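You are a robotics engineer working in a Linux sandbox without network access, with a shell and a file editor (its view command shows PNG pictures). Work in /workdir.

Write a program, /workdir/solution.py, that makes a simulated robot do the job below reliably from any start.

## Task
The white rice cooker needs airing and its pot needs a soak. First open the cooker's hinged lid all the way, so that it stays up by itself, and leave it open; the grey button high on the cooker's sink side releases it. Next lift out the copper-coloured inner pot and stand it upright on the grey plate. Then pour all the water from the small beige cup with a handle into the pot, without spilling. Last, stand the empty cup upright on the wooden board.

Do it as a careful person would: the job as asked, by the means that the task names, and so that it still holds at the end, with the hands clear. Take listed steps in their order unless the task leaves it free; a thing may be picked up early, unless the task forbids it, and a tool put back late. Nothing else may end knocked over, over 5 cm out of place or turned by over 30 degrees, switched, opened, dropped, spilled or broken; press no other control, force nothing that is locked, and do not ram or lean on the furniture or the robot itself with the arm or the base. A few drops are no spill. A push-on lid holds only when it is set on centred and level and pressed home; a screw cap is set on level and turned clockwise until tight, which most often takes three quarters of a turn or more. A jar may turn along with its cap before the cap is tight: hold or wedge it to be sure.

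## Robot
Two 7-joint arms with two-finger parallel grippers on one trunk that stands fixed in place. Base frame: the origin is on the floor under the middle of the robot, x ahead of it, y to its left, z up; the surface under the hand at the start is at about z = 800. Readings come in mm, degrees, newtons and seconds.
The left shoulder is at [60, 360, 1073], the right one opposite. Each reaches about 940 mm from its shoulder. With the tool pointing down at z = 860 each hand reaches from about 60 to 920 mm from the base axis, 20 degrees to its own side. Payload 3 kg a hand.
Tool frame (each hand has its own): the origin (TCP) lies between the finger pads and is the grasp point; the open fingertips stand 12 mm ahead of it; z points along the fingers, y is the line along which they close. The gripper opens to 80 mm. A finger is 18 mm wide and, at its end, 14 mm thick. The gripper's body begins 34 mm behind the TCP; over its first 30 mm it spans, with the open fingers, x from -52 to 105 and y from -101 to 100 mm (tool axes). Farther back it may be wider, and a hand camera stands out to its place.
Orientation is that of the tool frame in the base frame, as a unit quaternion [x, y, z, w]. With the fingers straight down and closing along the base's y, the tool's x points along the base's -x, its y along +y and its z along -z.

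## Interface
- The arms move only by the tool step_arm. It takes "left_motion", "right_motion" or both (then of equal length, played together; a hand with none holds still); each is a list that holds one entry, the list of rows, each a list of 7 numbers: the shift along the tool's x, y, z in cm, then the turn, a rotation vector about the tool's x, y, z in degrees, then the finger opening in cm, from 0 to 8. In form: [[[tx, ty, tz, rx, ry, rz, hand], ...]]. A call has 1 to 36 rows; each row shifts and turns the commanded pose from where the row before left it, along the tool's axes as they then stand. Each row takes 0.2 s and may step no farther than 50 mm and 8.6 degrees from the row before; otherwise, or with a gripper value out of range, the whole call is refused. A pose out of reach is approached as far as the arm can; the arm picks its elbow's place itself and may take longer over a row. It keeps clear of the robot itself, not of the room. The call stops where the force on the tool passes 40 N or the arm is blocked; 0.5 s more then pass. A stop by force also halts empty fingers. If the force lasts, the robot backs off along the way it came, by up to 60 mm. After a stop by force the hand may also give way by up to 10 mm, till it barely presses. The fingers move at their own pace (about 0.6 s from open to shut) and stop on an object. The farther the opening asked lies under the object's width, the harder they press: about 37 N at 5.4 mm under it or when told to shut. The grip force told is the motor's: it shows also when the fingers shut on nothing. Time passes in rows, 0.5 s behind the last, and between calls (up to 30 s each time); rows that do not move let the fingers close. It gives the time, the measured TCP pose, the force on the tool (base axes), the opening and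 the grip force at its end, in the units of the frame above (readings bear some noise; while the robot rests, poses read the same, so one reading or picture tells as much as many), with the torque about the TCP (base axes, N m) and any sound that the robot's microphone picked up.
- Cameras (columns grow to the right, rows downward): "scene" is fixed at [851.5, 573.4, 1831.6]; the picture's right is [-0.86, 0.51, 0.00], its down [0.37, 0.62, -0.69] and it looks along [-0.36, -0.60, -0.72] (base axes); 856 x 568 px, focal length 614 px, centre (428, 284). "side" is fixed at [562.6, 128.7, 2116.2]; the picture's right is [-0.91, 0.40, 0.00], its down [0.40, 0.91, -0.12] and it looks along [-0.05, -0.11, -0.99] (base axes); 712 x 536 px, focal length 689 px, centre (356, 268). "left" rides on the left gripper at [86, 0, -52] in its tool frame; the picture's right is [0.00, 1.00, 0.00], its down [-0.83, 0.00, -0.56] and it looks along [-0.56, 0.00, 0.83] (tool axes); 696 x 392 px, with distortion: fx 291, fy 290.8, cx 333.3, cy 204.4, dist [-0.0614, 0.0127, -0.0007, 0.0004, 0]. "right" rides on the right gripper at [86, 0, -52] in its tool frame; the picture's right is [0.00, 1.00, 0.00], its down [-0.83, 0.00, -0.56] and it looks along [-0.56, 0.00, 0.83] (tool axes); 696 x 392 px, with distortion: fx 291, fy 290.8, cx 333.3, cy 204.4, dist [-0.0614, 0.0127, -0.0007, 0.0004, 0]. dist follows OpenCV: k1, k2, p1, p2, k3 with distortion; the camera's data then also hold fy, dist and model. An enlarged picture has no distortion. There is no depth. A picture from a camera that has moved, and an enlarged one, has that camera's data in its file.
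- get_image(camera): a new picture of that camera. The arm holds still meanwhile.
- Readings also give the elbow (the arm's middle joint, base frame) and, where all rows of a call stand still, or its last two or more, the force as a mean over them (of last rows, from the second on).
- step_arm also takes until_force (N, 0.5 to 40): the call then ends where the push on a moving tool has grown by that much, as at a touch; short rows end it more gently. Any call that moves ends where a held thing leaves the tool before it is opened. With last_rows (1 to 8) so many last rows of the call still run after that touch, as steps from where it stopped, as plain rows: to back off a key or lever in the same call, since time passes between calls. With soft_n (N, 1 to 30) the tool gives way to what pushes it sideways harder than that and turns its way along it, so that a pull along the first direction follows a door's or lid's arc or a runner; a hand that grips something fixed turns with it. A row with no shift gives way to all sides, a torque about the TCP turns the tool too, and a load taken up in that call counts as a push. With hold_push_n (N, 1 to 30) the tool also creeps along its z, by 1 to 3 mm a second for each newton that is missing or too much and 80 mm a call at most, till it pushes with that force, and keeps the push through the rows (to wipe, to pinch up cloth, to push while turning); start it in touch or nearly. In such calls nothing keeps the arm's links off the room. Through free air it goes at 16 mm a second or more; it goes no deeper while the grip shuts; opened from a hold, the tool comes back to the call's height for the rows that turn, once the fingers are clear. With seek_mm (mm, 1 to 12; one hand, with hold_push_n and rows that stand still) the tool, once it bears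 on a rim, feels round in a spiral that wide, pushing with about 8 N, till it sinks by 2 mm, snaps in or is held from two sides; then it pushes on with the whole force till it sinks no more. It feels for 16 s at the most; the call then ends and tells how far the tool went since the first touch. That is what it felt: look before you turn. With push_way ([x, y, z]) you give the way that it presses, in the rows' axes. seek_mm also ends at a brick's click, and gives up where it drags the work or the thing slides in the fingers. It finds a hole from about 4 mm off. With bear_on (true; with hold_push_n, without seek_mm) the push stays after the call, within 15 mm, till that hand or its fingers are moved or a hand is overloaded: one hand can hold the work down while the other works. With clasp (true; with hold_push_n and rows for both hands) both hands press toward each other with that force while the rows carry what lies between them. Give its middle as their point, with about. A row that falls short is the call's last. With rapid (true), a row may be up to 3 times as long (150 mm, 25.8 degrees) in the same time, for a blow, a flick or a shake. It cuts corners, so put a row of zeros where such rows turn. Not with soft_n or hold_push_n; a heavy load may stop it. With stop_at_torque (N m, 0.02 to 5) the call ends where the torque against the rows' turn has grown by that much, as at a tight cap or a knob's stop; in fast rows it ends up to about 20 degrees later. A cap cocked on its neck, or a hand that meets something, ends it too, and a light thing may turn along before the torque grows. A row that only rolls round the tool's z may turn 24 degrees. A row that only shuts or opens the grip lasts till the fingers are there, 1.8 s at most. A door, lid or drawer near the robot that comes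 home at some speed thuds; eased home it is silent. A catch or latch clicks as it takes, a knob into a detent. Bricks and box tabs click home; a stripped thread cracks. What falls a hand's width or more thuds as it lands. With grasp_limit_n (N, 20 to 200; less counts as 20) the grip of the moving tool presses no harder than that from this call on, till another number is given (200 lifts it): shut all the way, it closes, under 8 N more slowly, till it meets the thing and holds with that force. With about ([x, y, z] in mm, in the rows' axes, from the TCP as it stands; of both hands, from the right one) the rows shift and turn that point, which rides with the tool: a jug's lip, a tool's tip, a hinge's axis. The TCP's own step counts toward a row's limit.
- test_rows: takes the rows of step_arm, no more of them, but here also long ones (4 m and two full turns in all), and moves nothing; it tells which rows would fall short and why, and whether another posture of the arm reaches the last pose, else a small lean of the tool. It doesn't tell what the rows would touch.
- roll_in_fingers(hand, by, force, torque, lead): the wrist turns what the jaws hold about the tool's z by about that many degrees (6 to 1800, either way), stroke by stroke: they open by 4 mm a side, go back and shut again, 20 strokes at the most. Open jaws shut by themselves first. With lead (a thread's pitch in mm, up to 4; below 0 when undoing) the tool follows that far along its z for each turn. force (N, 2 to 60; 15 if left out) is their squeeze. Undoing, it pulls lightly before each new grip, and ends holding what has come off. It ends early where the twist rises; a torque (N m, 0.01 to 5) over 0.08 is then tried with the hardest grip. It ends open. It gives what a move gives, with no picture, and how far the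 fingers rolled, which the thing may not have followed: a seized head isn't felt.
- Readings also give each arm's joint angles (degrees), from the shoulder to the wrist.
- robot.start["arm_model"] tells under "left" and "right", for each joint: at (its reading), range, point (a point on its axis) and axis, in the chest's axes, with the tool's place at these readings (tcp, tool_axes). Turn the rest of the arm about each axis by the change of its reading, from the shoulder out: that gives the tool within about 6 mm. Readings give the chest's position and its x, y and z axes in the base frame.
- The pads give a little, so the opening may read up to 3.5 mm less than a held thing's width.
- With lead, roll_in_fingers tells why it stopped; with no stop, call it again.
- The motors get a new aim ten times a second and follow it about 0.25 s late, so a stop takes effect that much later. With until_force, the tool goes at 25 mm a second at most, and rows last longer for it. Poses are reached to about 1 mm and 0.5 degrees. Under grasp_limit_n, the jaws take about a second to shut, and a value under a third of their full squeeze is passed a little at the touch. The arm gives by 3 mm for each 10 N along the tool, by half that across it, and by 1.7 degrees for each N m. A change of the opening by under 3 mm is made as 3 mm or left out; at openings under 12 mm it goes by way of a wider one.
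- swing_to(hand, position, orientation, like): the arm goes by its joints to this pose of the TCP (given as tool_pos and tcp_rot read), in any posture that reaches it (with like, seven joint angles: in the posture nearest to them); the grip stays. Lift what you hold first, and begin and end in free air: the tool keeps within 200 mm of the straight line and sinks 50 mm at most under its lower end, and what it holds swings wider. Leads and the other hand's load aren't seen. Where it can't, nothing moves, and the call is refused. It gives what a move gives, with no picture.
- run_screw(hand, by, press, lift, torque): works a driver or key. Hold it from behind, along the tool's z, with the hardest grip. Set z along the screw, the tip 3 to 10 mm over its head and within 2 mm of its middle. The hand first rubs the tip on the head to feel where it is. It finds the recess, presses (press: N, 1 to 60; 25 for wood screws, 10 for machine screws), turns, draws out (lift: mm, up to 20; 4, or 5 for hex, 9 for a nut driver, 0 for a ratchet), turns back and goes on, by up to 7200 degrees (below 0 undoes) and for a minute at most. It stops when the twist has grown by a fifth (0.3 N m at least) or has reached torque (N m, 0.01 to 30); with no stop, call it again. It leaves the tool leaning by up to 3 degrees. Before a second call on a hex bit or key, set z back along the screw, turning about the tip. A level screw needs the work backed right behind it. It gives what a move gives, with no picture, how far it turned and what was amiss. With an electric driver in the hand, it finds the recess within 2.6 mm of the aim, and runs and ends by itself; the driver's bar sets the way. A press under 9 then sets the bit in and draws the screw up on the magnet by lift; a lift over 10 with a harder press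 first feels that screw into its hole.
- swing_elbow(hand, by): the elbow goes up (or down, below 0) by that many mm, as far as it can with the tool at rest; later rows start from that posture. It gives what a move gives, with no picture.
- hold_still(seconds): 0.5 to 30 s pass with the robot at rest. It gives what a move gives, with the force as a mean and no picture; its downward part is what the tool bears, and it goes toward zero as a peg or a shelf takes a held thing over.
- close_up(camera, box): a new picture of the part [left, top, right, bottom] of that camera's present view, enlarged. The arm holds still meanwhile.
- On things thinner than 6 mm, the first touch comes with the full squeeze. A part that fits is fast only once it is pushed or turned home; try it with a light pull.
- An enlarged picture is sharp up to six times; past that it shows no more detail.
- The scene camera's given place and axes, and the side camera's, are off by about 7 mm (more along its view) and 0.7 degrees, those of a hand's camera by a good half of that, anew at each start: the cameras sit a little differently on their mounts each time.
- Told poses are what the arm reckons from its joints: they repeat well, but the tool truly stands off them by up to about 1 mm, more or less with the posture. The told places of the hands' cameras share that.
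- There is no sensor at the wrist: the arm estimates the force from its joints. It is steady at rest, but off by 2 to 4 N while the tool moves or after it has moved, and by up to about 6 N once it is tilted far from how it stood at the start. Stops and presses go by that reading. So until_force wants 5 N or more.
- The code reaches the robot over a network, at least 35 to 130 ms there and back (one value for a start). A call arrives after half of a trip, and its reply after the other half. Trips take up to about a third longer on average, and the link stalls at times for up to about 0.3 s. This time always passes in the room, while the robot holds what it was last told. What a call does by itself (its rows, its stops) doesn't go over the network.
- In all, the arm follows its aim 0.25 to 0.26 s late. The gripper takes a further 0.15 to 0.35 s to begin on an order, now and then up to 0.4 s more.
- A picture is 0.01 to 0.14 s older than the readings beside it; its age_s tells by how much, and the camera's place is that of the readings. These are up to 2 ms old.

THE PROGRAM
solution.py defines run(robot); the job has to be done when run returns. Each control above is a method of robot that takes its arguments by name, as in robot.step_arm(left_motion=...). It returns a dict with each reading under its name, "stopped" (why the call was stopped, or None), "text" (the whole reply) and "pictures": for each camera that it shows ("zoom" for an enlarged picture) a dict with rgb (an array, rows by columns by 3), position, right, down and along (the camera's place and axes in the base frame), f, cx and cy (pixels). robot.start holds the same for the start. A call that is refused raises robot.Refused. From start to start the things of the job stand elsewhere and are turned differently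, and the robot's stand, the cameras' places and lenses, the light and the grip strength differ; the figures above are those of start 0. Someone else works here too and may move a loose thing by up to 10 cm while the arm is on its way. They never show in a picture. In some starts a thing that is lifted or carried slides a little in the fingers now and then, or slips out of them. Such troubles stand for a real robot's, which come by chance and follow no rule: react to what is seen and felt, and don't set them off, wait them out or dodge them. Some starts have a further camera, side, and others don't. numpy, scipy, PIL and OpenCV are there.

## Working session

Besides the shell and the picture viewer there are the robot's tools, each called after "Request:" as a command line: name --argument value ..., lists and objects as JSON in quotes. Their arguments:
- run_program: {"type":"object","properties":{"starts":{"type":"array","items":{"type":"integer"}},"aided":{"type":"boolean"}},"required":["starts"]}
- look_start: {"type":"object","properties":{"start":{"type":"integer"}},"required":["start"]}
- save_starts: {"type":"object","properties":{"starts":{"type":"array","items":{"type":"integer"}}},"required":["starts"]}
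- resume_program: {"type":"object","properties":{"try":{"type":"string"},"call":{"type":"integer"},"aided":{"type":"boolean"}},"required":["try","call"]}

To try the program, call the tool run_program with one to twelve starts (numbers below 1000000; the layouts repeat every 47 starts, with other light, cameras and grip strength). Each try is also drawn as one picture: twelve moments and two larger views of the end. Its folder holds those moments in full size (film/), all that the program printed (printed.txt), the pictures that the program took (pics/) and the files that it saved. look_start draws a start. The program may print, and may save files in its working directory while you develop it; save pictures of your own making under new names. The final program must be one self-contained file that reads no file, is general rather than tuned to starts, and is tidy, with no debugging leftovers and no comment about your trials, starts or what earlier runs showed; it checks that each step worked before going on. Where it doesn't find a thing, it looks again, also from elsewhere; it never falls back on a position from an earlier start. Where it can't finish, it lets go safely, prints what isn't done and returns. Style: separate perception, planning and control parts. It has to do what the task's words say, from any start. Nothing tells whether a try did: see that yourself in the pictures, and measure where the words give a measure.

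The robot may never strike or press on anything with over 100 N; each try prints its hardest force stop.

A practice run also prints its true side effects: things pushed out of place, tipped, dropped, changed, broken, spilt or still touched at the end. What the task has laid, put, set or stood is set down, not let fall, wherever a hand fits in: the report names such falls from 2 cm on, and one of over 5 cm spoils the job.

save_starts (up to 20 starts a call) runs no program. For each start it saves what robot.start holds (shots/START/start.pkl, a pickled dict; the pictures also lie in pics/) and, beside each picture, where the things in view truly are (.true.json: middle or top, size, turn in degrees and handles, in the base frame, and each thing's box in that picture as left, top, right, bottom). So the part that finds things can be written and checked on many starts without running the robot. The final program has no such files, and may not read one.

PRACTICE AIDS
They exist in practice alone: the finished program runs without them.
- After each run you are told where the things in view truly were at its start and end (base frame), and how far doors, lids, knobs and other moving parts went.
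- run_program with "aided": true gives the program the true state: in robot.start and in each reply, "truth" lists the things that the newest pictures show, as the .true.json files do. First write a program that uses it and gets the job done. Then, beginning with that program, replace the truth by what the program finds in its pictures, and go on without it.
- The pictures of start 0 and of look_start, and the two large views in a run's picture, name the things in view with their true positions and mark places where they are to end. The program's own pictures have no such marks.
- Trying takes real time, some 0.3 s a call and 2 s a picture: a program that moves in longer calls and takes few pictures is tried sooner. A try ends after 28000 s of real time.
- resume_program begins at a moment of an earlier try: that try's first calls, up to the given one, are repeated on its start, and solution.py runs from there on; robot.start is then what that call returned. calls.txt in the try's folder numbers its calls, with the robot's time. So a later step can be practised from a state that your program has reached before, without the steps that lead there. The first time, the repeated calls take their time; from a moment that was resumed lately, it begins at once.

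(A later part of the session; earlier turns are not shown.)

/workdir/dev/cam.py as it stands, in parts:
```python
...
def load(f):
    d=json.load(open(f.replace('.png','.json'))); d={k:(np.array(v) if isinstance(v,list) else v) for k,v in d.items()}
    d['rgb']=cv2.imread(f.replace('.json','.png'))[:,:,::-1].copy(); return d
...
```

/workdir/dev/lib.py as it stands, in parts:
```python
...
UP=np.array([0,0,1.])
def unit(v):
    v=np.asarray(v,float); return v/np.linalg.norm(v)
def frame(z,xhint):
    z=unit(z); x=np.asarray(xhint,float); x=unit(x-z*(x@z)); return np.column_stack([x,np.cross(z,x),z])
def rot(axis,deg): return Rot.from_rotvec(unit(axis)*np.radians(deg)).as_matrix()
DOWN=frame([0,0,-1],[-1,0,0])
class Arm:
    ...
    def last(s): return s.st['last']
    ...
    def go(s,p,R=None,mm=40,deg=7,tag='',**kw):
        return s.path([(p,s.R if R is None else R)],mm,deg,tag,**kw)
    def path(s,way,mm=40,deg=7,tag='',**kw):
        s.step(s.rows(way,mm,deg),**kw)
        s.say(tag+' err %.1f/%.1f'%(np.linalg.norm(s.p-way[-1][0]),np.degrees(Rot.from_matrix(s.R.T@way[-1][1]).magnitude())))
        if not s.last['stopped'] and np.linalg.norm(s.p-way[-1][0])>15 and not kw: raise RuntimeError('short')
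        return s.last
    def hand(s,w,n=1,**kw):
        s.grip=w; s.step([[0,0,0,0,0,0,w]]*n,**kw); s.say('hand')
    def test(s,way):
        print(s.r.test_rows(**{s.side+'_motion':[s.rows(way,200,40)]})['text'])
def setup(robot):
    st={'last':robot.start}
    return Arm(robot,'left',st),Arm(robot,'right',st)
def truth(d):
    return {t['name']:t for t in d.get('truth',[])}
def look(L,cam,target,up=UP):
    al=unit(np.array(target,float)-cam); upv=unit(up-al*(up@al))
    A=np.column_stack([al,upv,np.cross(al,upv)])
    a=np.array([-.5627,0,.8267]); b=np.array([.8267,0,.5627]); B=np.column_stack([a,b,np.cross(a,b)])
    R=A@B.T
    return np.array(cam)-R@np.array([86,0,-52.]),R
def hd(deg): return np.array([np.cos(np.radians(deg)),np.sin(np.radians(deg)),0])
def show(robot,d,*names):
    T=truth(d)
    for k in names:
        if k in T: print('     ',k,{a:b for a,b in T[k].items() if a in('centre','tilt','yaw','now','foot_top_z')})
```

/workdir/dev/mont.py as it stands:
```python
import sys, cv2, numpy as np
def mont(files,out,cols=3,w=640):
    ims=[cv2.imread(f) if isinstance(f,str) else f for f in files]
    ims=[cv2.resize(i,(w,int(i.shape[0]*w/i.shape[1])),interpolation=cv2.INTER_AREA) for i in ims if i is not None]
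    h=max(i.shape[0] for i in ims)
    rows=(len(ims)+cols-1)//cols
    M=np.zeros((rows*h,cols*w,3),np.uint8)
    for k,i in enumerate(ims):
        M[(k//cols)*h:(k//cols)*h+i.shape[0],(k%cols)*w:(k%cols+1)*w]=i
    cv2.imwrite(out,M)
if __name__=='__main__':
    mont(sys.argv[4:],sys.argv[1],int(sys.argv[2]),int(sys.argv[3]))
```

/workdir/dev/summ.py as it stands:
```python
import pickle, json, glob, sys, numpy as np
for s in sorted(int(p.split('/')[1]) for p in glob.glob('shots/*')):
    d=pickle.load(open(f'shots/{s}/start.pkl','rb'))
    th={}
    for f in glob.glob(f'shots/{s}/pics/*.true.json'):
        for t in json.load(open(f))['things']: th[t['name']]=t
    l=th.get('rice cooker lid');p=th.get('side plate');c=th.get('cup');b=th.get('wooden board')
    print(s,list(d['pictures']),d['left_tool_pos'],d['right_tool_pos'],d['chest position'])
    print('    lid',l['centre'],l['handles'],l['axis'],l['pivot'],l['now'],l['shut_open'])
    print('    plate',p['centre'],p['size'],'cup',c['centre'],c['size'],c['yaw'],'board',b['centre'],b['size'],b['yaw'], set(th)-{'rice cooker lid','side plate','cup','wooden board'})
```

View /workdir/start0/pics/000_scene.png

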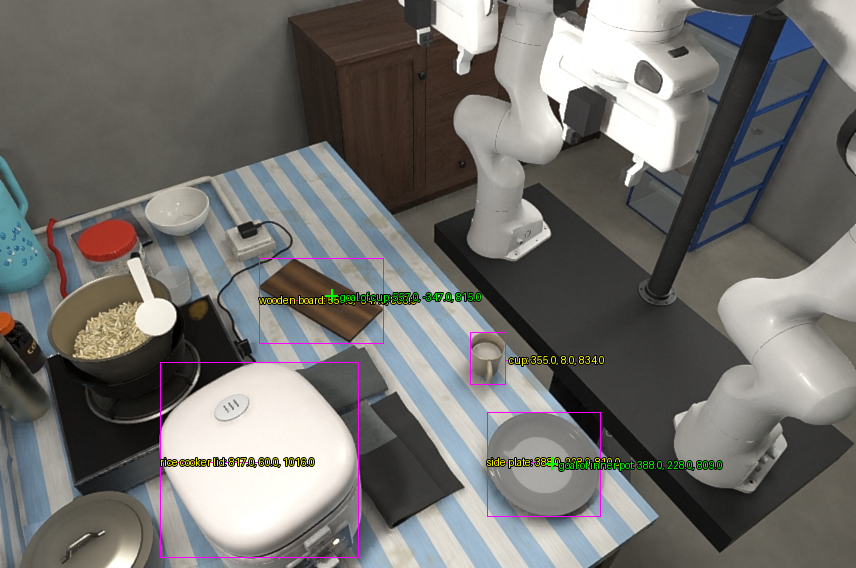

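```bash
cd /workdir; python3 dev/summ.py | cut -c1-260; python3 dev/mont.py out/m.png 3 640 shots/{1,2,3,4,5,6}/pics/000_left.png shots/{1,2,3,4,5,6}/pics/000_right.png
```

```text
0 ['scene', 'right', 'left', 'side'] [372.5, 173.2, 1431.0] [390.0, -130.3, 1429.4] [0.0, 0.1, 1073.1]
    lid [817.0, 60.0, 1016.0] [[796.0, 196.0, 1016.0]] [0.99, 0.16, 0.0] [837.0, -67.0, 991.0] 1.5 [0.0, 86.0]
    plate [388.0, 228.0, 810.0] [200.0, 197.0, 20.0] cup [355.0, 8.0, 834.0] [100.0, 70.0, 68.0] 60.0 board [557.0, -347.0, 806.0] [270.0, 115.0, 12.0] 113.0 set()
1 ['scene', 'right', 'left', 'side'] [310.1, 129.1, 1453.8] [384.3, -143.1, 1414.2] [-0.1, 0.2, 1073.1]
    lid [767.0, 110.0, 1016.0] [[746.0, 246.0, 1016.0]] [0.99, 0.16, 0.0] [787.0, -16.0, 991.0] 1.5 [0.0, 86.0]
    plate [337.0, 160.0, 810.0] [200.0, 197.0, 20.0] cup [362.0, -34.0, 834.0] [100.0, 70.0, 68.0] -7.0 board [485.0, -324.0, 806.0] [270.0, 115.0, 12.0] -12.0 set()
2 ['scene', 'right', 'left', 'side'] [464.6, 287.5, 1421.9] [383.0, -146.8, 1431.0] [-0.0, 0.0, 1073.0]
    lid [767.0, 110.0, 1016.0] [[746.0, 246.0, 1016.0]] [0.99, 0.16, 0.0] [787.0, -16.0, 991.0] 1.5 [0.0, 86.0]
    plate [321.0, 306.0, 810.0] [200.0, 197.0, 20.0] cup [293.0, -165.0, 834.0] [100.0, 70.0, 68.0] 128.0 board [581.0, -299.0, 806.0] [270.0, 115.0, 12.0] 112.0 set()
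3 ['scene', 'right', 'left', 'side'] [406.7, 264.8, 1431.1] [391.8, -122.9, 1424.9] [0.1, -0.0, 1073.0]
    lid [717.0, 110.0, 1016.0] [[696.0, 246.0, 1016.0]] [0.99, 0.16, 0.0] [737.0, -16.0, 991.0] 1.5 [0.0, 86.0]
    plate [296.0, 279.0, 810.0] [200.0, 197.0, 20.0] cup [341.0, 87.0, 834.0] [100.0, 70.0, 68.0] 157.0 board [447.0, -287.0, 806.0] [270.0, 115.0, 12.0] -83.0 set()
4 ['scene', 'right', 'left', 'side'] [375.5, 166.0, 1446.1] [466.8, -132.8, 1384.6] [0.1, 0.0, 1073.0]
    lid [767.0, 110.0, 1016.0] [[746.0, 246.0, 1016.0]] [0.99, 0.16, 0.0] [787.0, -16.0, 991.0] 1.5 [0.0, 86.0]
    plate [333.0, 154.0, 810.0] [200.0, 197.0, 20.0] cup [332.0, -285.0, 834.0] [100.0, 70.0, 68.0] 124.0 board [548.0, -234.0, 806.0] [270.0, 115.0, 12.0] 10.0 set()
5 ['scene', 'right', 'left', 'side'] [412.6, 255.1, 1405.9] [314.3, -118.2, 1474.8] [-0.3, -0.1, 1073.0]
    lid [767.0, 110.0, 1016.0] [[746.0, 246.0, 1016.0]] [0.99, 0.16, 0.0] [787.0, -17.0, 991.0] 1.5 [0.0, 86.0]
    plate [327.0, 201.0, 810.0] [200.0, 197.0, 20.0] cup [268.0, -155.0, 834.0] [100.0, 70.0, 68.0] -27.0 board [519.0, -241.0, 806.0] [270.0, 115.0, 12.0] 7.0 set()
6 ['scene', 'right', 'left', 'side'] [425.3, 232.5, 1436.3] [308.5, -133.0, 1456.4] [-0.0, -0.1, 1073.0]
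    lid [817.0, 110.0, 1016.0] [[796.0, 246.0, 1016.0]] [0.99, 0.16, 0.0] [837.0, -16.0, 991.0] 1.5 [0.0, 86.0]
    plate [380.0, 95.0, 810.0] [200.0, 197.0, 20.0] cup [356.0, -216.0, 834.0] [100.0, 70.0, 68.0] 166.0 board [556.0, -371.0, 806.0] [270.0, 115.0, 12.0] -175.0 set()
7 ['scene', 'right', 'left', 'side'] [354.1, 208.1, 1446.9] [467.0, -131.9, 1364.6] [0.2, -0.1, 1073.1]
    lid [767.0, 110.0, 1016.0] [[746.0, 246.0, 1016.0]] [0.99, 0.16, 0.0] [787.0, -16.0, 991.0] 1.5 [0.0, 86.0]
    plate [350.0, 369.0, 810.0] [200.0, 197.0, 20.0] cup [379.0, -147.0, 834.0] [100.0, 70.0, 68.0] -176.0 board [467.0, -357.0, 809.0] [270.0, 115.0, 12.0] -49.0 set()
8 ['scene', 'right', 'left', 'side'] [497.2, 244.8, 1399.3] [321.3, -98.7, 1465.8] [-0.0, 0.1, 1073.0]
    lid [767.0, 60.0, 1016.0] [[746.0, 196.0, 1016.0]] [0.99, 0.16, 0.0] [787.0, -66.0, 991.0] 1.5 [0.0, 86.0]
    plate [308.0, 109.0, 810.0] [200.0, 197.0, 20.0] cup [271.0, -107.0, 834.0] [100.0, 70.0, 68.0] 24.0 board [560.0, -392.0, 806.0] [270.0, 115.0, 12.0] -141.0 set()
9 ['scene', 'right', 'left', 'side'] [405.6, 265.7, 1396.6] [327.1, -79.4, 1446.7] [0.0, 0.0, 1073.0]
    lid [767.0, 110.0, 1016.0] [[746.0, 246.0, 1016.0]] [0.99, 0.16, 0.0] [787.0, -17.0, 991.0] 1.5 [0.0, 86.0]
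    plate [326.0, 321.0, 810.0] [200.0, 197.0, 20.0] cup [369.0, -77.0, 834.0] [100.0, 70.0, 68.0] -9.0 board [547.0, -323.0, 806.0] [270.0, 115.0, 12.0] 170.0 set()
10 ['scene', 'right', 'left', 'side'] [304.3, 143.1, 1459.2] [305.1, -141.3, 1466.8] [-0.1, 0.2, 1073.0]
    lid [767.0, 110.0, 1016.0] [[746.0, 246.0, 1016.0]] [0.99, 0.16, 0.0] [787.0, -17.0, 991.0] 1.5 [0.0, 86.0]
    plate [355.0, 180.0, 810.0] [200.0, 197.0, 20.0] cup [399.0, -276.0, 834.0] [100.0, 70.0, 68.0] 136.0 board [580.0, -339.0, 809.0] [270.0, 115.0, 12.0] -82.0 set()
11 ['scene', 'right', 'left', 'side'] [370.3, 177.4, 1440.6] [306.2, -137.7, 1461.2] [-0.1, 0.0, 1073.1]
    lid [817.0, 110.0, 1016.0] [[796.0, 246.0, 1016.0]] [0.99, 0.16, 0.0] [837.0, -17.0, 991.0] 1.5 [0.0, 86.0]
    plate [370.0, 92.0, 810.0] [200.0, 197.0, 20.0] cup [349.0, -175.0, 834.0] [100.0, 70.0, 68.0] -52.0 board [598.0, -416.0, 809.0] [270.0, 115.0, 12.0] 2.0 set()
12 ['scene', 'right', 'left', 'side'] [305.4, 140.5, 1462.7] [459.3, -156.4, 1364.4] [-0.1, -0.1, 1072.9]
    lid [717.0, 110.0, 1016.0] [[696.0, 246.0, 1016.0]] [0.99, 0.16, 0.0] [737.0, -16.0, 991.0] 1.5 [0.0, 86.0]
    plate [295.0, 272.0, 810.0] [200.0, 197.0, 20.0] cup [342.0, -128.0, 834.0] [100.0, 70.0, 68.0] -96.0 board [384.0, -351.0, 806.0] [270.0, 115.0, 12.0] -96.0 {'rice paddle'}
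13 ['scene', 'right', 'left', 'side'] [300.1, 151.1, 1492.5] [319.0, -105.7, 1438.3] [0.1, 0.0, 1072.9]
    lid [817.0, 110.0, 1016.0] [[796.0, 246.0, 1016.0]] [0.99, 0.16, 0.0] [837.0, -17.0, 991.0] 1.5 [0.0, 86.0]
    plate [417.0, 312.0, 810.0] [200.0, 197.0, 20.0] cup [333.0, 111.0, 834.0] [100.0, 70.0, 68.0] 65.0 board [592.0, -276.0, 806.0] [270.0, 115.0, 12.0] 43.0 set()
14 ['scene', 'right', 'left', 'side'] [504.1, 214.6, 1364.4] [308.0, -133.5, 1477.0] [0.0, 0.0, 1073.1]
    lid [767.0, 60.0, 1016.0] [[746.0, 196.0, 1016.0]] [0.99, 0.16, 0.0] [787.0, -67.0, 991.0] 1.5 [0.0, 86.0]
    plate [327.0, 28.0, 810.0] [200.0, 197.0, 20.0] cup [329.0, -202.0, 834.0] [100.0, 70.0, 68.0] -15.0 board [437.0, -448.0, 806.0] [270.0, 115.0, 12.0] -120.0 set()
15 ['scene', 'right', 'left', 'side'] [494.1, 257.6, 1396.1] [307.2, -133.8, 1483.2] [0.0, -0.1, 1072.9]
    lid [817.0, 110.0, 1016.0] [[796.0, 246.0, 1016.0]] [0.99, 0.16, 0.0] [837.0, -17.0, 991.0] 1.5 [0.0, 86.0]
    plate [453.0, 368.0, 810.0] [200.0, 197.0, 20.0] cup [444.0, -293.0, 834.0] [100.0, 70.0, 68.0] 9.0 board [623.0, -293.0, 806.0] [270.0, 115.0, 12.0] -91.0 set()
16 ['scene', 'right', 'left', 'side'] [343.4, 225.1, 1467.7] [404.7, -68.5, 1364.7] [-0.1, 0.0, 1073.0]
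    lid [767.0, 160.0, 1016.0] [[746.0, 296.0, 1016.0]] [0.99, 0.16, 0.0] [787.0, 34.0, 991.0] 1.5 [0.0, 86.0]
    plate [334.0, 143.0, 810.0] [200.0, 197.0, 20.0] cup [299.0, -38.0, 834.0] [100.0, 70.0, 68.0] 13.0 board [551.0, -291.0, 809.0] [270.0, 115.0, 12.0] 120.0 set()
17 ['scene', 'right', 'left', 'side'] [440.4, 202.1, 1414.2] [370.7, -176.6, 1456.1] [-0.1, -0.0, 1072.9]
    lid [767.0, 60.0, 1016.0] [[746.0, 196.0, 1016.0]] [0.99, 0.16, 0.0] [787.0, -66.0, 991.0] 1.5 [0.0, 86.0]
    plate [325.0, 154.0, 810.0] [200.0, 197.0, 20.0] cup [322.0, -369.0, 834.0] [100.0, 70.0, 68.0] 71.0 board [551.0, -299.0, 806.0] [270.0, 115.0, 12.0] 164.0 set()
18 ['scene', 'right', 'left', 'side'] [308.9, 131.8, 1453.2] [442.5, -199.1, 1419.6] [0.1, -0.0, 1072.9]
    lid [817.0, 110.0, 1016.0] [[796.0, 246.0, 1016.0]] [0.99, 0.16, 0.0] [837.0, -17.0, 991.0] 1.5 [0.0, 86.0]
    plate [368.0, 110.0, 810.0] [200.0, 197.0, 20.0] cup [419.0, -122.0, 834.0] [100.0, 70.0, 68.0] -4.0 board [449.0, -340.0, 806.0] [270.0, 115.0, 12.0] -112.0 set()
19 ['scene', 'right', 'left', 'side'] [377.9, 159.7, 1435.1] [387.5, -136.1, 1416.1] [-0.1, 0.0, 1073.0]
    lid [817.0, 110.0, 1016.0] [[796.0, 246.0, 1016.0]] [0.99, 0.16, 0.0] [837.0, -17.0, 991.0] 1.5 [0.0, 86.0]
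    plate [369.0, 145.0, 810.0] [200.0, 197.0, 20.0] cup [371.0, -232.0, 834.0] [100.0, 70.0, 68.0] 72.0 board [612.0, -353.0, 809.0] [270.0, 115.0, 12.0] -91.0 set()
```

View /workdir/out/m.png

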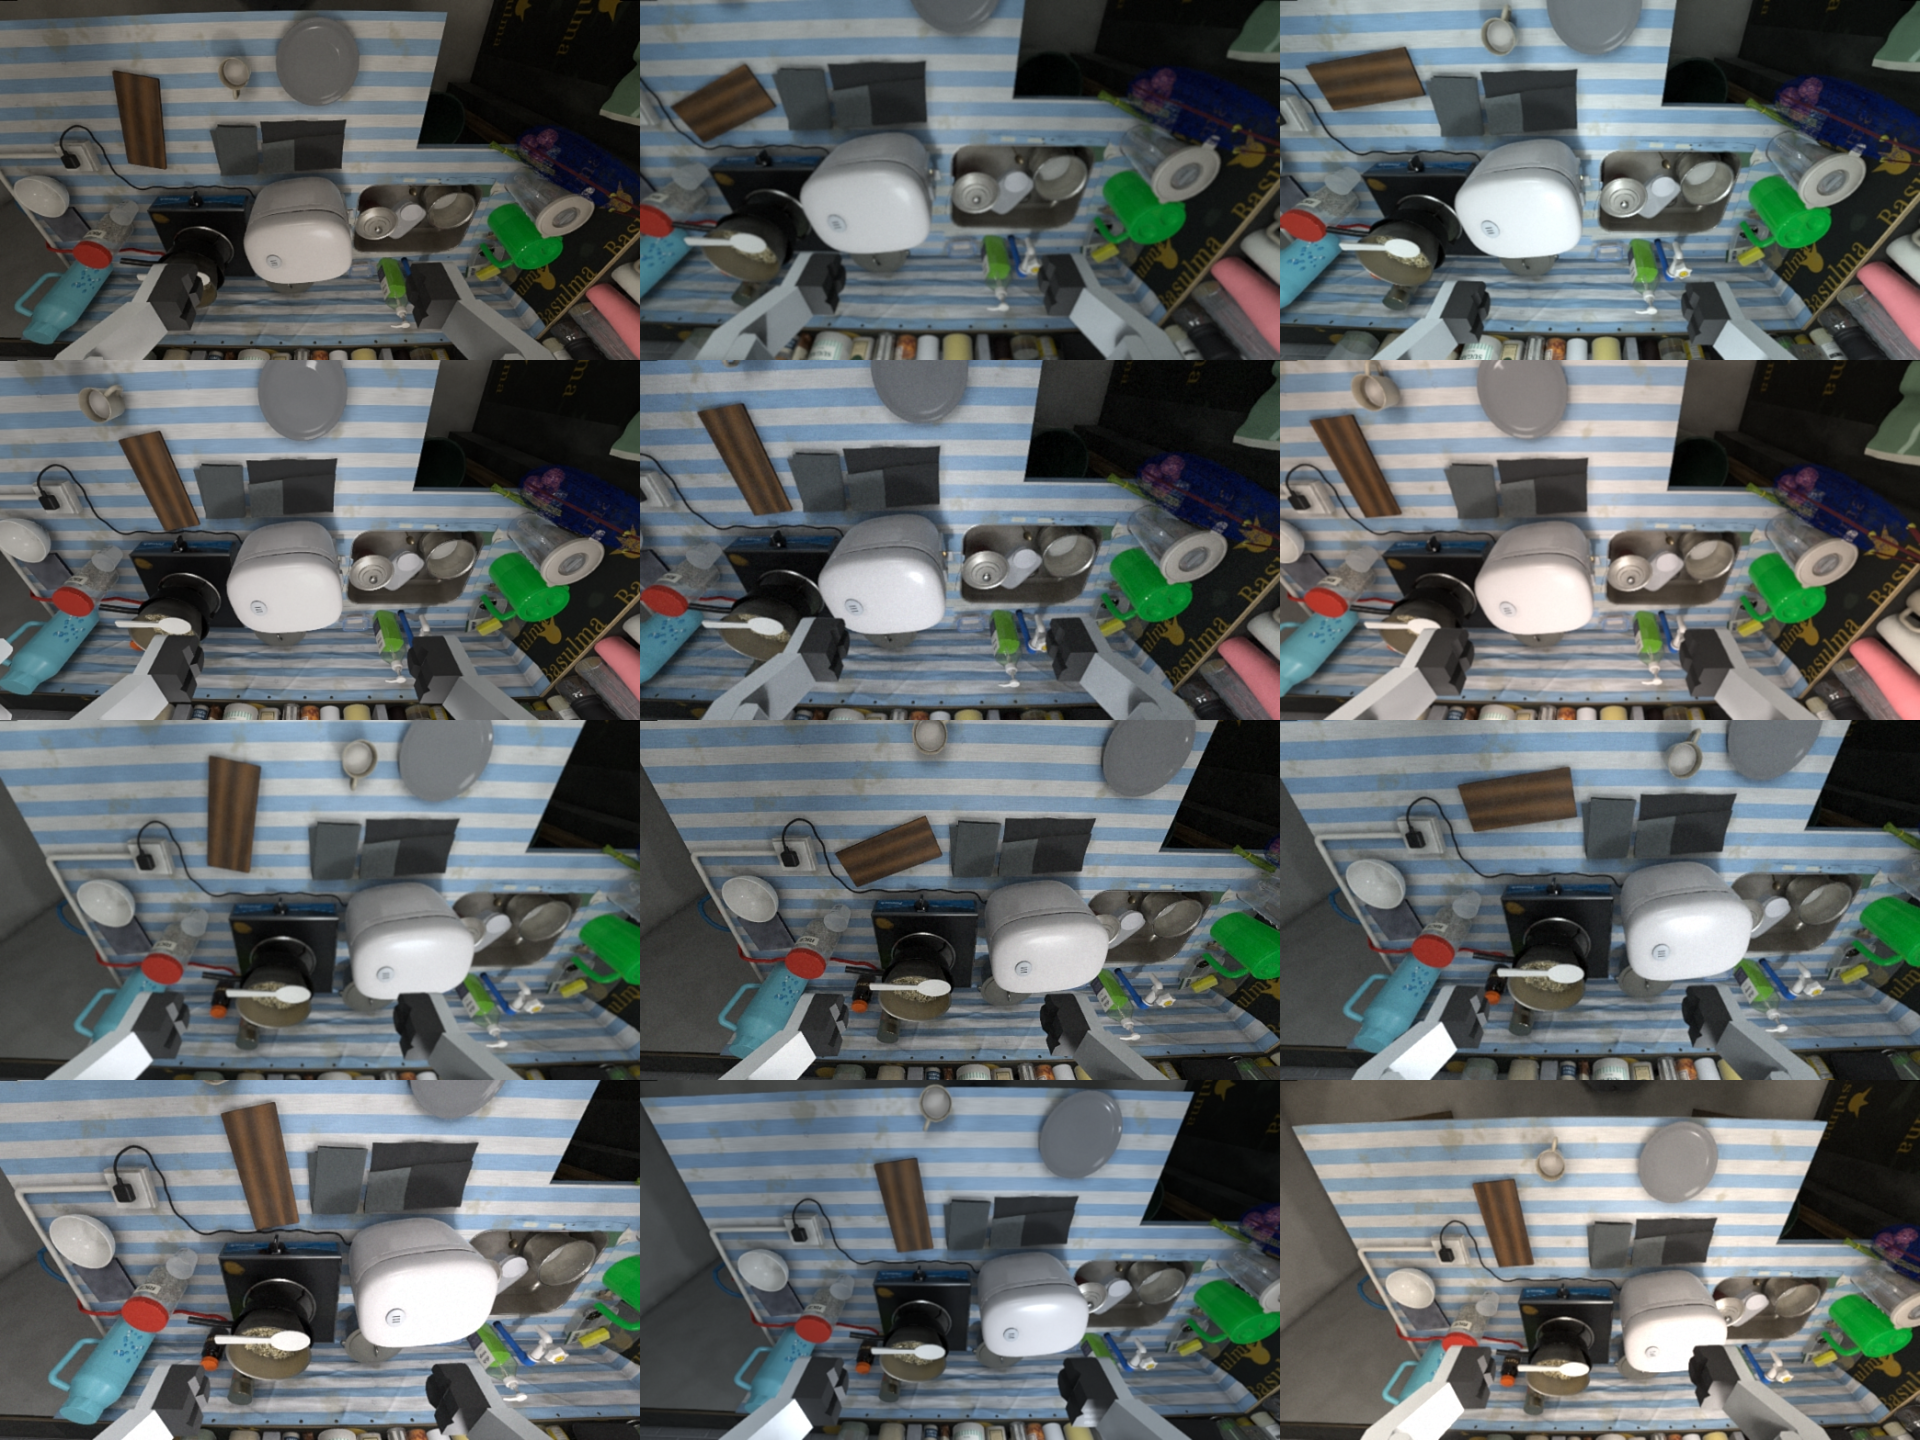

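```bash
cd /workdir; cat >> dev/lib.py <<'EOF'

def rodr(a,t):
    x,y,z=a; c,s=np.cos(t),np.sin(t); C=1-c
    return np.array([[c+x*x*C,x*y*C-z*s,x*z*C+y*s],[y*x*C+z*s,c+y*y*C,y*z*C-x*s],[z*x*C-y*s,z*y*C+x*s,c+z*z*C]])
class Kin:
    def __init__(s,m,chest):
        s.at=np.radians(m['at']); s.lo,s.hi=np.radians(m['range']).T
        s.pt=np.array(m['point'])+chest; s.ax=np.array([unit(a) for a in m['axis']]); s.tcp=np.array(m['tcp'])+chest
        s.R0=Rot.from_matrix(np.array(m['tool_axes']).T).as_matrix()
    def fk(s,q):
        R=np.eye(3); t=np.zeros(3); P=np.empty((7,3)); A=np.empty((7,3))
        for i in range(7):
            P[i]=R@s.pt[i]+t; A[i]=R@s.ax[i]
            R=R@rodr(s.ax[i],q[i]-s.at[i]); t=P[i]-R@s.pt[i]
        return R@s.tcp+t,R@s.R0,P,A
    def ik(s,q,p,R,n=8):
        mid=(s.lo+s.hi)/2; half=(s.hi-s.lo)/2
        for k in range(n):
            p0,R0,P,A=s.fk(q)
            e=np.r_[(p-p0)/300,cv2.Rodrigues(R@R0.T)[0].ravel()]
            err=np.linalg.norm(e)
            if err<1e-3 and k: break
            J=np.vstack([np.cross(A,p0-P).T/300,A.T])
            Ji=J.T@np.linalg.inv(J@J.T+1e-3*np.eye(6))
            u=(q-mid)/half; g=-0.1*u**7; g[2]-=0.02*q[2]
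            dq=Ji@e+(g-Ji@J@g)*(k<2)
            q=np.clip(q+dq*min(1,0.3/np.abs(dq).max()),s.lo,s.hi)
        return q,err
def between(R0,R1,extra=0):
    ax=np.cross(R0[:,2],R1[:,2]); ang=np.arctan2(np.linalg.norm(ax),R0[:,2]@R1[:,2])
    ax=unit(ax) if ang>1e-6 else R0[:,0]
    M=(rodr(ax,ang)@R0).T@R1; tw=np.arctan2(M[1,0],M[0,0])
    if extra: tw-=2*np.pi*np.sign(tw)
    return (lambda t: rodr(ax,ang*t)@R0@rodr(UP,tw*t)),np.degrees(np.hypot(ang,tw))
def travel(arm,kin,p,R,**kw):
    best=None
    for extra in (0,1):
        f,ang=between(arm.R,R,extra); n=int(max(2,ang/20,np.linalg.norm(p-arm.p)/80))
        way=[(arm.p+(np.asarray(p)-arm.p)*k/n,f(k/n)) for k in range(1,n+1)]
        q=np.radians(arm.last[arm.side+'_joint angles']); worst=0
        for a,b in way:
            q,e=kin.ik(q,a,b); worst=max(worst,e)
        print('   travel',extra,round(worst,3),np.degrees(q))
        if best is None or worst<best[0]-0.02: best=(worst,way)
    return arm.path(best[1],**kw)
def kins(st):
    return [Kin(st['arm_model'][k],np.array(st['chest position'])) for k in ('left','right')]
EOF
cat > dev/e1.py <<'EOF'
def cuppose(rim,az,theta,tau,dep,cam=1):
    h=hd(az); Q=rot(np.cross(UP,h),theta)
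    R=Q@frame(h*np.sin(np.radians(tau))-UP*np.cos(np.radians(tau)),h*cam)
    return rim-Q@UP*dep-R[:,2]*4,R
def run(robot):
    L,Rr=setup(robot)
    print('arm_model' in robot.start)
    KL,KR=kins(pickle.load(open('/workdir/shots/1/start.pkl','rb')))
    Rr.grip=8
    c=np.array([362,-34,868.])-hd(-7)*15
    tau=45;dep=12;cam=-1
    g,R=cuppose(c,40,0,tau,dep,cam)
    travel(Rr,KR,g-R[:,2]*70+UP*60,R)
    robot.get_image(camera='right')
    Rr.go(g-R[:,2]*50+UP*10,R)
    robot.get_image(camera='right')
    Rr.go(g,R,mm=6,until_force=6)
    robot.get_image(camera='right')
    Rr.hand(0,3);show(robot,Rr.last,'cup')
    Rr.go(g+UP*30,mm=5);show(robot,Rr.last,'cup')
    Rr.go(g+UP*170,mm=15);show(robot,Rr.last,'cup')
    robot.get_image(camera='right')
    pot=np.array([344,164,931.]); az=-30; h=hd(az)
    def at(th,up=50):
        Q=rot(np.cross(UP,h),th)
        return cuppose(pot-h*15+UP*up-Q@h*35,az,th,tau,dep,cam)
    Rr.test([at(0,105),at(50),at(110)])
    Rr.go(*at(0,105),mm=20,deg=5);show(robot,Rr.last,'cup')
    Rr.path([at(20,90)],mm=10,deg=3)
    for th in range(30,111,10):
        Rr.path([at(th-5,max(50,120-th)),at(th,max(50,115-th))],deg=2.5,tag=str(th)); show(robot,Rr.last,'cup')
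        if 'heard' in Rr.last['text']: print(Rr.last['text'].split('\n')[-1])
        robot.get_image(camera='right')
        r=robot.get_image(camera='scene'); print(truth(r).get('cup'))
    robot.hold_still(seconds=2)
    Rr.path([at(t,max(50,120-t)) for t in range(100,20,-10)]+[at(0,105)],deg=6)
    robot.get_image(camera='right')
    b=np.array([485,-324,812+68.])
    Rr.go(*cuppose(b+UP*160,0,0,tau,dep,cam),mm=25)
    Rr.go(*cuppose(b+UP*10,0,0,tau,dep,cam),mm=25)
    Rr.go(*cuppose(b-UP*10,0,0,tau,dep,cam),mm=2,until_force=6)
    Rr.hand(8,2)
    Rr.go(Rr.p-Rr.R[:,2]*60,mm=15)
    travel(Rr,KR,np.array([400,-300,1100.]),DOWN)
    robot.get_image(camera='right')
    travel(L,KL,*look(L,pot+[60,0,280],pot,up=np.array([-1.,0,0])))
    r=robot.get_image(camera='left')
    robot.close_up(camera='left',box=[200,100,466,310])
    print(truth(r).get('inner pot'),truth(r).get('cup'))
EOF
python3 - <<'EOF'
import pickle,json,re
d=pickle.load(open('/workdir/shots/1/start.pkl','rb'))
s=open('/workdir/dev/e1.py').read()
s=s.replace("pickle.load(open('/workdir/shots/1/start.pkl','rb'))", repr({'arm_model':d['arm_model'],'chest position':list(d['chest position'])}))
open('/workdir/dev/e1.py','w').write(s)
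EOF
cat dev/lib.py dev/e1.py > solution.py; python3 -c "
import sys; sys.path.insert(0,'/workdir')
import solution as S, pickle, numpy as np,time
d=pickle.load(open('shots/1/start.pkl','rb')); KL,KR=S.kins(d)
d2=pickle.load(open('shots/2/start.pkl','rb'))
print(KL.fk(np.radians(d2['left_joint angles']))[:2],d2['left_tool_pos'])
t=time.time(); print(KR.ik(np.radians(d2['right_joint angles']),np.array([450,-200,1300.]),S.DOWN),time.time()-t)
"
```

```text
(array([ 464.6,  288.3, 1421.9]), array([[-1., -0.,  0.],
       [-0.,  1., -0.],
       [-0., -0., -1.]])) [464.6, 287.5, 1421.9]
(array([ 0.3, -0.4,  0.1,  1.9,  0. ,  1.6,  0.4]), np.float64(0.00030339079838085113)) 0.001268625259399414
```

Request:
resume_program --try "013_start1" --call 73 --aided true

```text
start 1: the program ran to its end; ended at 162 s after 53 calls; force stops 0; side effects: none; picture: runs/016_start1/film.png
truly, at the start (base frame, mm): rice cooker lid middle [767.0, 110.0, 1016.0], turned to 1.5 degrees (shut 0.0, open 86.0); side plate middle [337.0, 160.0, 810.0], turned 6.0 degrees; cup middle [362.0, -34.0, 834.0], turned -7.0 degrees; wooden board middle [485.0, -324.0, 806.0], turned -12.0 degrees
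truly, at the end (base frame, mm): rice cooker lid middle [789.0, -29.0, 1121.0], turned to 86.0 degrees (shut 0.0, open 86.0); inner pot middle [344.0, 164.0, 871.0], turned 100.0 degrees; side plate middle [337.0, 160.0, 810.0], turned 5.0 degrees; cup middle [496.0, -336.0, 846.0], turned -46.0 degrees; wooden board middle [485.0, -324.0, 806.0], turned -12.0 degrees; plush cloth middle [568.0, 122.0, 806.0], its own corners [[479.0, 241.0, 803.0], [483.0, 7.0, 804.0], [545.0, 4.0, 808.0], [518.0, 239.0, 809.0]], 58% lying open; lid release button middle [745.0, 249.0, 963.0], slid to -0.0 (shut 0.0, open 5.0); rice cooker cord middle [641.0, -341.0, 808.0]; rice cooker plug middle [575.0, -550.0, 839.0], turned -90.0 degrees; hand towel middle [569.0, -67.0, 811.0], its own corners [[490.0, -113.0, 803.0], [500.0, -118.0, 808.0], [504.0, -135.0, 809.0], [491.0, -111.0, 821.0]], 29% lying open; stove knob middle [711.0, -212.0, 850.0], turned to 0.0 degrees (shut 0.0, open 160.0); rice cooker middle [767.0, 112.0, 894.0], turned -81.0 degrees; pot sensor middle [767.0, 111.0, 865.0], slid to -0.0 (shut 0.0, open 5.0); rice paddle middle [826.0, -232.0, 1054.0], turned 90.0 degrees
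truly, parts that move: rice cooker lid turns from 0 (shut) to 86 (open) degrees: 1.5 at the start, 1.5 to 86 on the way, 86 at the end; lid release button slides from 0 (shut) to 5 (open) mm: -0 at the start, -0 to -0 on the way, -0 at the end; stove knob turns from 0 (shut) to 160 (open) degrees: 0 at the start, 0 to 0 on the way, 0 at the end; pot sensor slides from 0 (shut) to 5 (open) mm: -0 at the start, -0 to -0 on the way, -0 at the end; cook lever slides from 0 (shut) to 14 (open) mm: -0 at the start, -0 to -0 on the way, -0 at the end
 -138.0, 'tilt': 110, 'foot_top_z': [947.0, 1083.0]}
 err 0.2/0.4 right t 143.1 p [ 298.1  190.4 1027. ] z [0.61, -0.35, -0.71] F [-0.1  0.  -3.4] M [0.19, -0.37, -0.19] w 66.2 g 35.5 q [127.7, 31.8, -57.6, 104.4, -18.8, 69.0, 110.8] el [-9.9, -156.2, 1318.1] stop None None
 err 2.9/0.3 right t 148.7 p [ 484.7 -322.9 1030.1] z [0.71, 0.0, -0.71] F [-1.8  1.1  0. ] M [0.07, -0.11, -0.11] w 66.2 g 35.5 q [151.3, 30.2, -129.5, 158.6, 101.9, 4.7, -73.6] el [-9.0, -250.0, 1372.0] stop None None
 err 1.1/0.1 right t 150.6 p [ 481.4 -324.4  880.2] z [0.71, 0.0, -0.71] F [-1.7  1.3 -2.3] M [0.03, -0.28, -0.26] w 66.2 g 35.2 q [106.3, 42.3, -81.6, 155.5, 149.0, 26.5, -104.6] el [76.2, -124.0, 1299.0] stop None None
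 err 8.3/0.3 right t 152.7 p [ 481.8 -323.8  869.1] z [0.7, 0.0, -0.71] F [-2.4  0.8  0.2] M [-0.11, -0.15, -0.27] w 66.2 g 35.6 q [104.0, 43.3, -78.9, 155.1, 151.1, 27.6, -105.5] el [82.8, -118.9, 1291.9] stop stopped in row 8 (right hand): the force on the tool changed by as much as was asked; the commanded pose now lies on the row's line, as far along as the tool got None
hand right t 154.2 p [ 481.9 -323.8  869.1] z [0.7, 0.0, -0.71] F [-2.5  1.   0. ] M [-0.09, -0.15, -0.27] w 79.9 g 0.2 q [104.0, 43.4, -78.8, 155.1, 151.1, 27.6, -105.5] el [82.8, -118.9, 1291.9] stop None None
 err 0.8/0.1 right t 155.6 p [ 439.1 -324.4  911.3] z [0.7, 0.0, -0.71] F [-1.1  1.6 -1.7] M [0.13, -0.13, -0.11] w 79.9 g 0.0 q [124.8, 39.3, -96.6, 163.0, 145.7, 21.3, -103.0] el [17.0, -155.1, 1323.1] stop None None
   travel 0 0.363 [ 138.9   52.5 -138.5  147.7   32.4   78.6  -19.9]
   travel 1 2.378 [ 164.    64.2 -164.   174.   -40.    31.  -209. ]
 err 0.5/0.3 right t 158.4 p [ 400.4 -299.8 1100.2] z [0.0, -0.0, -1.0] F [-0.5 -0.9  0.2] M [0.12, -0.17, 0.0] w 79.9 g 0.1 q [135.5, 55.0, -136.3, 147.4, 35.0, 80.4, -22.2] el [-59.9, -162.0, 1303.0] stop None None
   travel 0 0.001 [ 30.3   3.4 -10.7 108.7  15.7 111.9  19.4]
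   travel 1 1.52 [-164.   -99.   -23.5  122.7  -32.2  151.3  119. ]
 err 0.6/0.2 left t 161.7 p [ 425.8  164.6 1112.9] z [-0.72, -0.0, -0.69] F [ 1.  -0.6  2.4] M [0.19, -0.07, 0.16] w 0.0 g 29.6 q [29.3, 3.3, -9.8, 108.8, 15.8, 111.9, 19.5] el [154.0, 322.9, 1384.0] stop None None
{'name': 'inner pot', 'centre': [344.0, 164.0, 871.0], 'size': [201.0, 198.0, 120.0], 'yaw': 100.0, 'tilt': 3, 'foot_top_z': [803.0, 938.0]} {'name': 'cup', 'centre': [496.0, -336.0, 846.0], 'size': [100.0, 70.0, 68.0], 'yaw': -46.0, 'tilt': 0, 'foot_top_z': [812.0, 880.0]}
```

```bash
cd /workdir; cut -c1-250 runs/016_start1/printed.txt; ls runs/016_start1/pics | grep png | tr '\n' ' '
```

```text
True
   travel 0 0.236 [  8.1 -25.6  42.7 174.  -14.9 -26.4  31. ]
   travel 1 2.811 [ 21.6 -21.6  36.8 155.8 164.    0.2 119. ]
 err 1.2/0.3 right t 101.0 p [306.8 -66.9 968. ] z [0.54, 0.46, -0.71] F [-2.7  1.   1. ] M [0.12, -0.06, -0.11] w 79.9 g 0.0 q [77.1, -27.9, -39.1, 164.7, -124.4, 15.8, 114.3] el [89.9, -461.0, 1382.1] stop None None
 err 0.7/0.4 right t 103.1 p [317.4 -56.5 904.6] z [0.54, 0.46, -0.71] F [-1.8  1.9  0.3] M [-0.1, -0.1, -0.1] w 79.9 g 0.0 q [114.4, -31.3, -77.4, 162.8, -137.8, 31.2, 118.6] el [195.0, -462.1, 1352.0] stop None None
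 err 0.9/0.4 right t 106.2 p [344.7 -33.6 858. ] z [0.55, 0.45, -0.71] F [-2.3  2.   2. ] M [-0.23, 0.04, -0.3] w 79.9 g 0.1 q [133.1, -49.2, -100.8, 157.6, -144.0, 45.5, 108.6] el [290.0, -487.1, 1268.1] stop None None
hand right t 108.4 p [344.6 -33.9 858.1] z [0.55, 0.45, -0.71] F [-2.3  1.9  2. ] M [-0.24, 0.03, -0.32] w 67.0 g 37.2 q [133.1, -49.1, -100.8, 157.7, -143.9, 45.5, 108.6] el [289.0, -487.0, 1267.9] stop None None
      cup {'centre': [362.0, -34.0, 834.0], 'yaw': -7.0, 'tilt': 0, 'foot_top_z': [800.0, 868.0]}
 err 0.4/0.5 right t 110.5 p [344.9 -34.4 888.7] z [0.54, 0.46, -0.71] F [-0.6  1.6 -0.5] M [0.06, 0.05, -0.24] w 67.0 g 36.5 q [126.0, -55.4, -94.6, 159.9, -138.1, 47.8, 99.2] el [280.9, -525.2, 1247.0] stop None None
      cup {'centre': [363.0, -34.0, 865.0], 'yaw': -7.0, 'tilt': 0, 'foot_top_z': [830.0, 899.0]}
 err 0.8/0.3 right t 113.1 p [ 344.4  -33.9 1029.4] z [0.54, 0.45, -0.71] F [-3.7  1.8 -1.1] M [0.05, -0.21, 0.04] w 67.0 g 36.6 q [108.0, -57.4, -64.7, 161.4, -105.0, 45.6, 78.7] el [207.1, -572.0, 1272.9] stop None None
      cup {'centre': [362.0, -34.0, 1005.0], 'yaw': -7.0, 'tilt': 0, 'foot_top_z': [971.0, 1040.0]}
every row is in reach
 err 0.7/0.3 right t 116.8 p [ 298.8  190.4 1026.4] z [0.61, -0.35, -0.71] F [ 0.7  1.3 -2.7] M [0.05, 0.01, -0.08] w 67.0 g 37.0 q [128.5, 32.3, -58.7, 104.6, -18.0, 68.4, 109.8] el [-12.2, -155.1, 1316.9] stop None None
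      cup {'centre': [307.0, 174.0, 1003.0], 'yaw': -76.0, 'tilt': 0, 'foot_top_z': [969.0, 1038.0]}
 err 0.6/0.1 right t 118.9 p [ 297.6  191.1 1025.9] z [0.36, -0.21, -0.91] F [-2.9 -1.2 -2.1] M [0.18, -0.31, 0.0] w 67.0 g 37.0 q [123.4, 23.8, -56.1, 107.6, -5.6, 62.8, 101.7] el [24.0, -180.9, 1343.0] stop None None
30 err 0.4/0.0 right t 120.5 p [ 298.8  189.9 1027.2] z [0.22, -0.13, -0.97] F [-3.1 -2.4 -0.4] M [0.27, -0.4, -0.02] w 67.0 g 37.1 q [119.4, 20.0, -53.7, 109.0, 1.3, 60.8, 96.5] el [42.1, -193.1, 1353.1] stop None None
      cup {'centre': [295.0, 180.0, 1001.0], 'yaw': -81.0, 'tilt': 30, 'foot_top_z': [941.0, 1060.0]}
{'name': 'cup', 'centre': [295.0, 180.0, 1001.0], 'size': [100.0, 70.0, 68.0], 'yaw': -81.0, 'tilt': 30, 'foot_top_z': [941.0, 1060.0]}
40 err 0.5/0.2 right t 122.4 p [ 300.6  189.3 1023.5] z [0.07, -0.04, -1.0] F [-1.6  0.8 -0.9] M [0.05, -0.19, 0.0] w 67.0 g 37.0 q [114.4, 17.7, -50.6, 110.3, 10.2, 59.1, 89.8] el [57.8, -201.0, 1358.0] stop None None
      cup {'centre': [293.0, 182.0, 997.0], 'yaw': -84.0, 'tilt': 40, 'foot_top_z': [932.0, 1062.0]}
{'name': 'cup', 'centre': [293.0, 182.0, 997.0], 'size': [100.0, 70.0, 68.0], 'yaw': -84.0, 'tilt': 40, 'foot_top_z': [932.0, 1062.0]}
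50 err 0.5/0.4 right t 124.1 p [ 304.3  187.4 1019.2] z [-0.07, 0.05, -1.0] F [-1.   0.  -0.9] M [-0.01, -0.12, 0.07] w 67.0 g 36.9 q [109.2, 16.3, -47.6, 111.5, 19.8, 58.3, 82.1] el [70.8, -206.2, 1361.2] stop None None
      cup {'centre': [293.0, 182.0, 994.0], 'yaw': -88.0, 'tilt': 50, 'foot_top_z': [926.0, 1062.0]}
{'name': 'cup', 'centre': [292.0, 182.0, 994.0], 'size': [100.0, 70.0, 68.0], 'yaw': -88.0, 'tilt': 50, 'foot_top_z': [926.0, 1062.0]}
60 err 0.8/0.4 right t 126.1 p [ 307.4  184.9 1013.5] z [-0.23, 0.13, -0.96] F [-0.4 -0.4 -2.2] M [0.11, 0.01, 0.18] w 66.6 g 36.7 q [103.1, 16.5, -44.6, 111.4, 31.0, 61.0, 73.4] el [83.0, -205.0, 1358.9] stop None None
      cup {'centre': [292.0, 182.0, 991.0], 'yaw': -95.0, 'tilt': 60, 'foot_top_z': [922.0, 1059.0]}
{'name': 'cup', 'centre': [292.0, 182.0, 991.0], 'size': [100.0, 70.0, 68.0], 'yaw': -95.0, 'tilt': 60, 'foot_top_z': [922.0, 1060.0]}
70 err 0.6/0.3 right t 127.8 p [ 312.1  182.4 1014. ] z [-0.36, 0.21, -0.91] F [-0.7 -0.6  0. ] M [-0.08, -0.23, 0.14] w 66.6 g 36.4 q [97.8, 16.7, -42.3, 111.2, 40.6, 64.5, 66.1] el [95.1, -205.0, 1358.3] stop None None
      cup {'centre': [293.0, 181.0, 993.0], 'yaw': -102.0, 'tilt': 70, 'foot_top_z': [925.0, 1061.0]}
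{'name': 'cup', 'centre': [293.0, 181.0, 993.0], 'size': [100.0, 70.0, 68.0], 'yaw': -102.0, 'tilt': 70, 'foot_top_z': [925.0, 1062.0]}
80 err 0.6/0.1 right t 129.8 p [ 316.9  179.3 1016.7] z [-0.5, 0.29, -0.82] F [-0.7 -0.4  0.1] M [0.01, -0.25, -0.01] w 66.6 g 36.4 q [92.0, 17.8, -40.3, 110.1, 49.8, 70.8, 59.0] el [108.0, -201.8, 1355.0] stop None None
      cup {'centre': [295.0, 180.0, 999.0], 'yaw': -111.0, 'tilt': 80, 'foot_top_z': [934.0, 1065.0]}
{'name': 'cup', 'centre': [295.0, 180.0, 1000.0], 'size': [100.0, 70.0, 68.0], 'yaw': -111.0, 'tilt': 80, 'foot_top_z': [934.0, 1065.0]}
90 err 0.6/0.1 right t 131.5 p [ 323.4  175.7 1018.5] z [-0.61, 0.35, -0.71] F [ 0.8  0.2 -0.2] M [-0.11, -0.1, 0.29] w 66.6 g 35.3 q [86.2, 19.9, -38.5, 108.7, 57.8, 78.3, 53.5] el [122.0, -194.9, 1348.1] stop None None
      cup {'centre': [299.0, 178.0, 1005.0], 'yaw': -120.0, 'tilt': 90, 'foot_top_z': [945.0, 1065.0]}
{'name': 'cup', 'centre': [299.0, 178.0, 1005.0], 'size': [100.0, 70.0, 68.0], 'yaw': -120.0, 'tilt': 90, 'foot_top_z': [945.0, 1065.0]}
100 err 0.4/0.1 right t 133.2 p [ 328.7  172.5 1020.1] z [-0.71, 0.41, -0.58] F [2.8 0.9 0.2] M [-0.15, -0.06, 0.46] w 66.6 g 36.2 q [82.1, 23.1, -38.4, 107.1, 65.6, 87.1, 49.2] el [136.2, -185.1, 1338.1] stop None None
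      cup {'centre': [303.0, 176.0, 1011.0], 'yaw': -130.0, 'tilt': 100, 'foot_top_z': [946.0, 1076.0]}
{'name': 'cup', 'centre': [303.0, 176.0, 1011.0], 'size': [100.0, 70.0, 68.0], 'yaw': -130.0, 'tilt': 100, 'foot_top_z': [946.0, 1076.0]}
110 err 0.7/0.3 right t 135.3 p [ 335.2  169.3 1019.1] z [-0.79, 0.45, -0.42] F [1.8 1.2 1.3] M [-0.3, -0.27, 0.59] w 66.6 g 35.8 q [76.0, 26.6, -35.8, 105.5, 72.2, 95.7, 45.8] el [154.9, -176.1, 1326.0] stop None None
      cup {'centre': [308.0, 173.0, 1015.0], 'yaw': -138.0, 'tilt': 110, 'foot_top_z': [947.0, 1083.0]}
{'name': 'cup', 'centre': [308.0, 173.0, 1015.0], 'size': [100.0, 70.0, 68.0], 'yaw': -138.0, 'tilt': 110, 'foot_top_z': [947.0, 1083.0]}
 err 0.2/0.4 right t 143.1 p [ 298.1  190.4 1027. ] z [0.61, -0.35, -0.71] F [-0.1  0.  -3.4] M [0.19, -0.37, -0.19] w 66.2 g 35.5 q [127.7, 31.8, -57.6, 104.4, -18.8, 69.0, 110.8] el [-9.9, -156.2, 1318.1] stop None None
 err 2.9/0.3 right t 148.7 p [ 484.7 -322.9 1030.1] z [0.71, 0.0, -0.71] F [-1.8  1.1  0. ] M [0.07, -0.11, -0.11] w 66.2 g 35.5 q [151.3, 30.2, -129.5, 158.6, 101.9, 4.7, -73.6] el [-9.0, -250.0, 1372.0] stop None None
 err 1.1/0.1 right t 150.6 p [ 481.4 -324.4  880.2] z [0.71, 0.0, -0.71] F [-1.7  1.3 -2.3] M [0.03, -0.28, -0.26] w 66.2 g 35.2 q [106.3, 42.3, -81.6, 155.5, 149.0, 26.5, -104.6] el [76.2, -124.0, 1299.0] stop None None
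 err 8.3/0.3 right t 152.7 p [ 481.8 -323.8  869.1] z [0.7, 0.0, -0.71] F [-2.4  0.8  0.2] M [-0.11, -0.15, -0.27] w 66.2 g 35.6 q [104.0, 43.3, -78.9, 155.1, 151.1, 27.6, -105.5] el [82.8, -118.9, 1291.9] stop stopped in row 8 (right hand): the forc
hand right t 154.2 p [ 481.9 -323.8  869.1] z [0.7, 0.0, -0.71] F [-2.5  1.   0. ] M [-0.09, -0.15, -0.27] w 79.9 g 0.2 q [104.0, 43.4, -78.8, 155.1, 151.1, 27.6, -105.5] el [82.8, -118.9, 1291.9] stop None None
 err 0.8/0.1 right t 155.6 p [ 439.1 -324.4  911.3] z [0.7, 0.0, -0.71] F [-1.1  1.6 -1.7] M [0.13, -0.13, -0.11] w 79.9 g 0.0 q [124.8, 39.3, -96.6, 163.0, 145.7, 21.3, -103.0] el [17.0, -155.1, 1323.1] stop None None
   travel 0 0.363 [ 138.9   52.5 -138.5  147.7   32.4   78.6  -19.9]
   travel 1 2.378 [ 164.    64.2 -164.   174.   -40.    31.  -209. ]
 err 0.5/0.3 right t 158.4 p [ 400.4 -299.8 1100.2] z [0.0, -0.0, -1.0] F [-0.5 -0.9  0.2] M [0.12, -0.17, 0.0] w 79.9 g 0.1 q [135.5, 55.0, -136.3, 147.4, 35.0, 80.4, -22.2] el [-59.9, -162.0, 1303.0] stop None None
   travel 0 0.001 [ 30.3   3.4 -10.7 108.7  15.7 111.9  19.4]
   travel 1 1.52 [-164.   -99.   -23.5  122.7  -32.2  151.3  119. ]
 err 0.6/0.2 left t 161.7 p [ 425.8  164.6 1112.9] z [-0.72, -0.0, -0.69] F [ 1.  -0.6  2.4] M [0.19, -0.07, 0.16] w 0.0 g 29.6 q [29.3, 3.3, -9.8, 108.8, 15.8, 111.9, 19.5] el [154.0, 322.9, 1384.0] stop None None
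{'name': 'inner pot', 'centre': [344.0, 164.0, 871.0], 'size': [201.0, 198.0, 120.0], 'yaw': 100.0, 'tilt': 3, 'foot_top_z': [803.0, 938.0]} {'name': 'cup', 'centre': [496.0, -336.0, 846.0], 'size': [100.0, 70.0, 68.0], 'yaw': -46.0, 'tilt': 0, 'foot
094_scene.png 096_right.png 099_right.png 101_right.png 106_right.png 112_right.png 113_scene.png 115_right.png 116_scene.png 118_right.png 119_scene.png 121_right.png 122_scene.png 124_right.png 125_scene.png 127_right.png 128_scene.png 130_right.png 131_scene.png 133_right.png 134_scene.png 136_right.png 137_scene.png 141_right.png 149_right.png 152_left.png 153_zoom.png 
```

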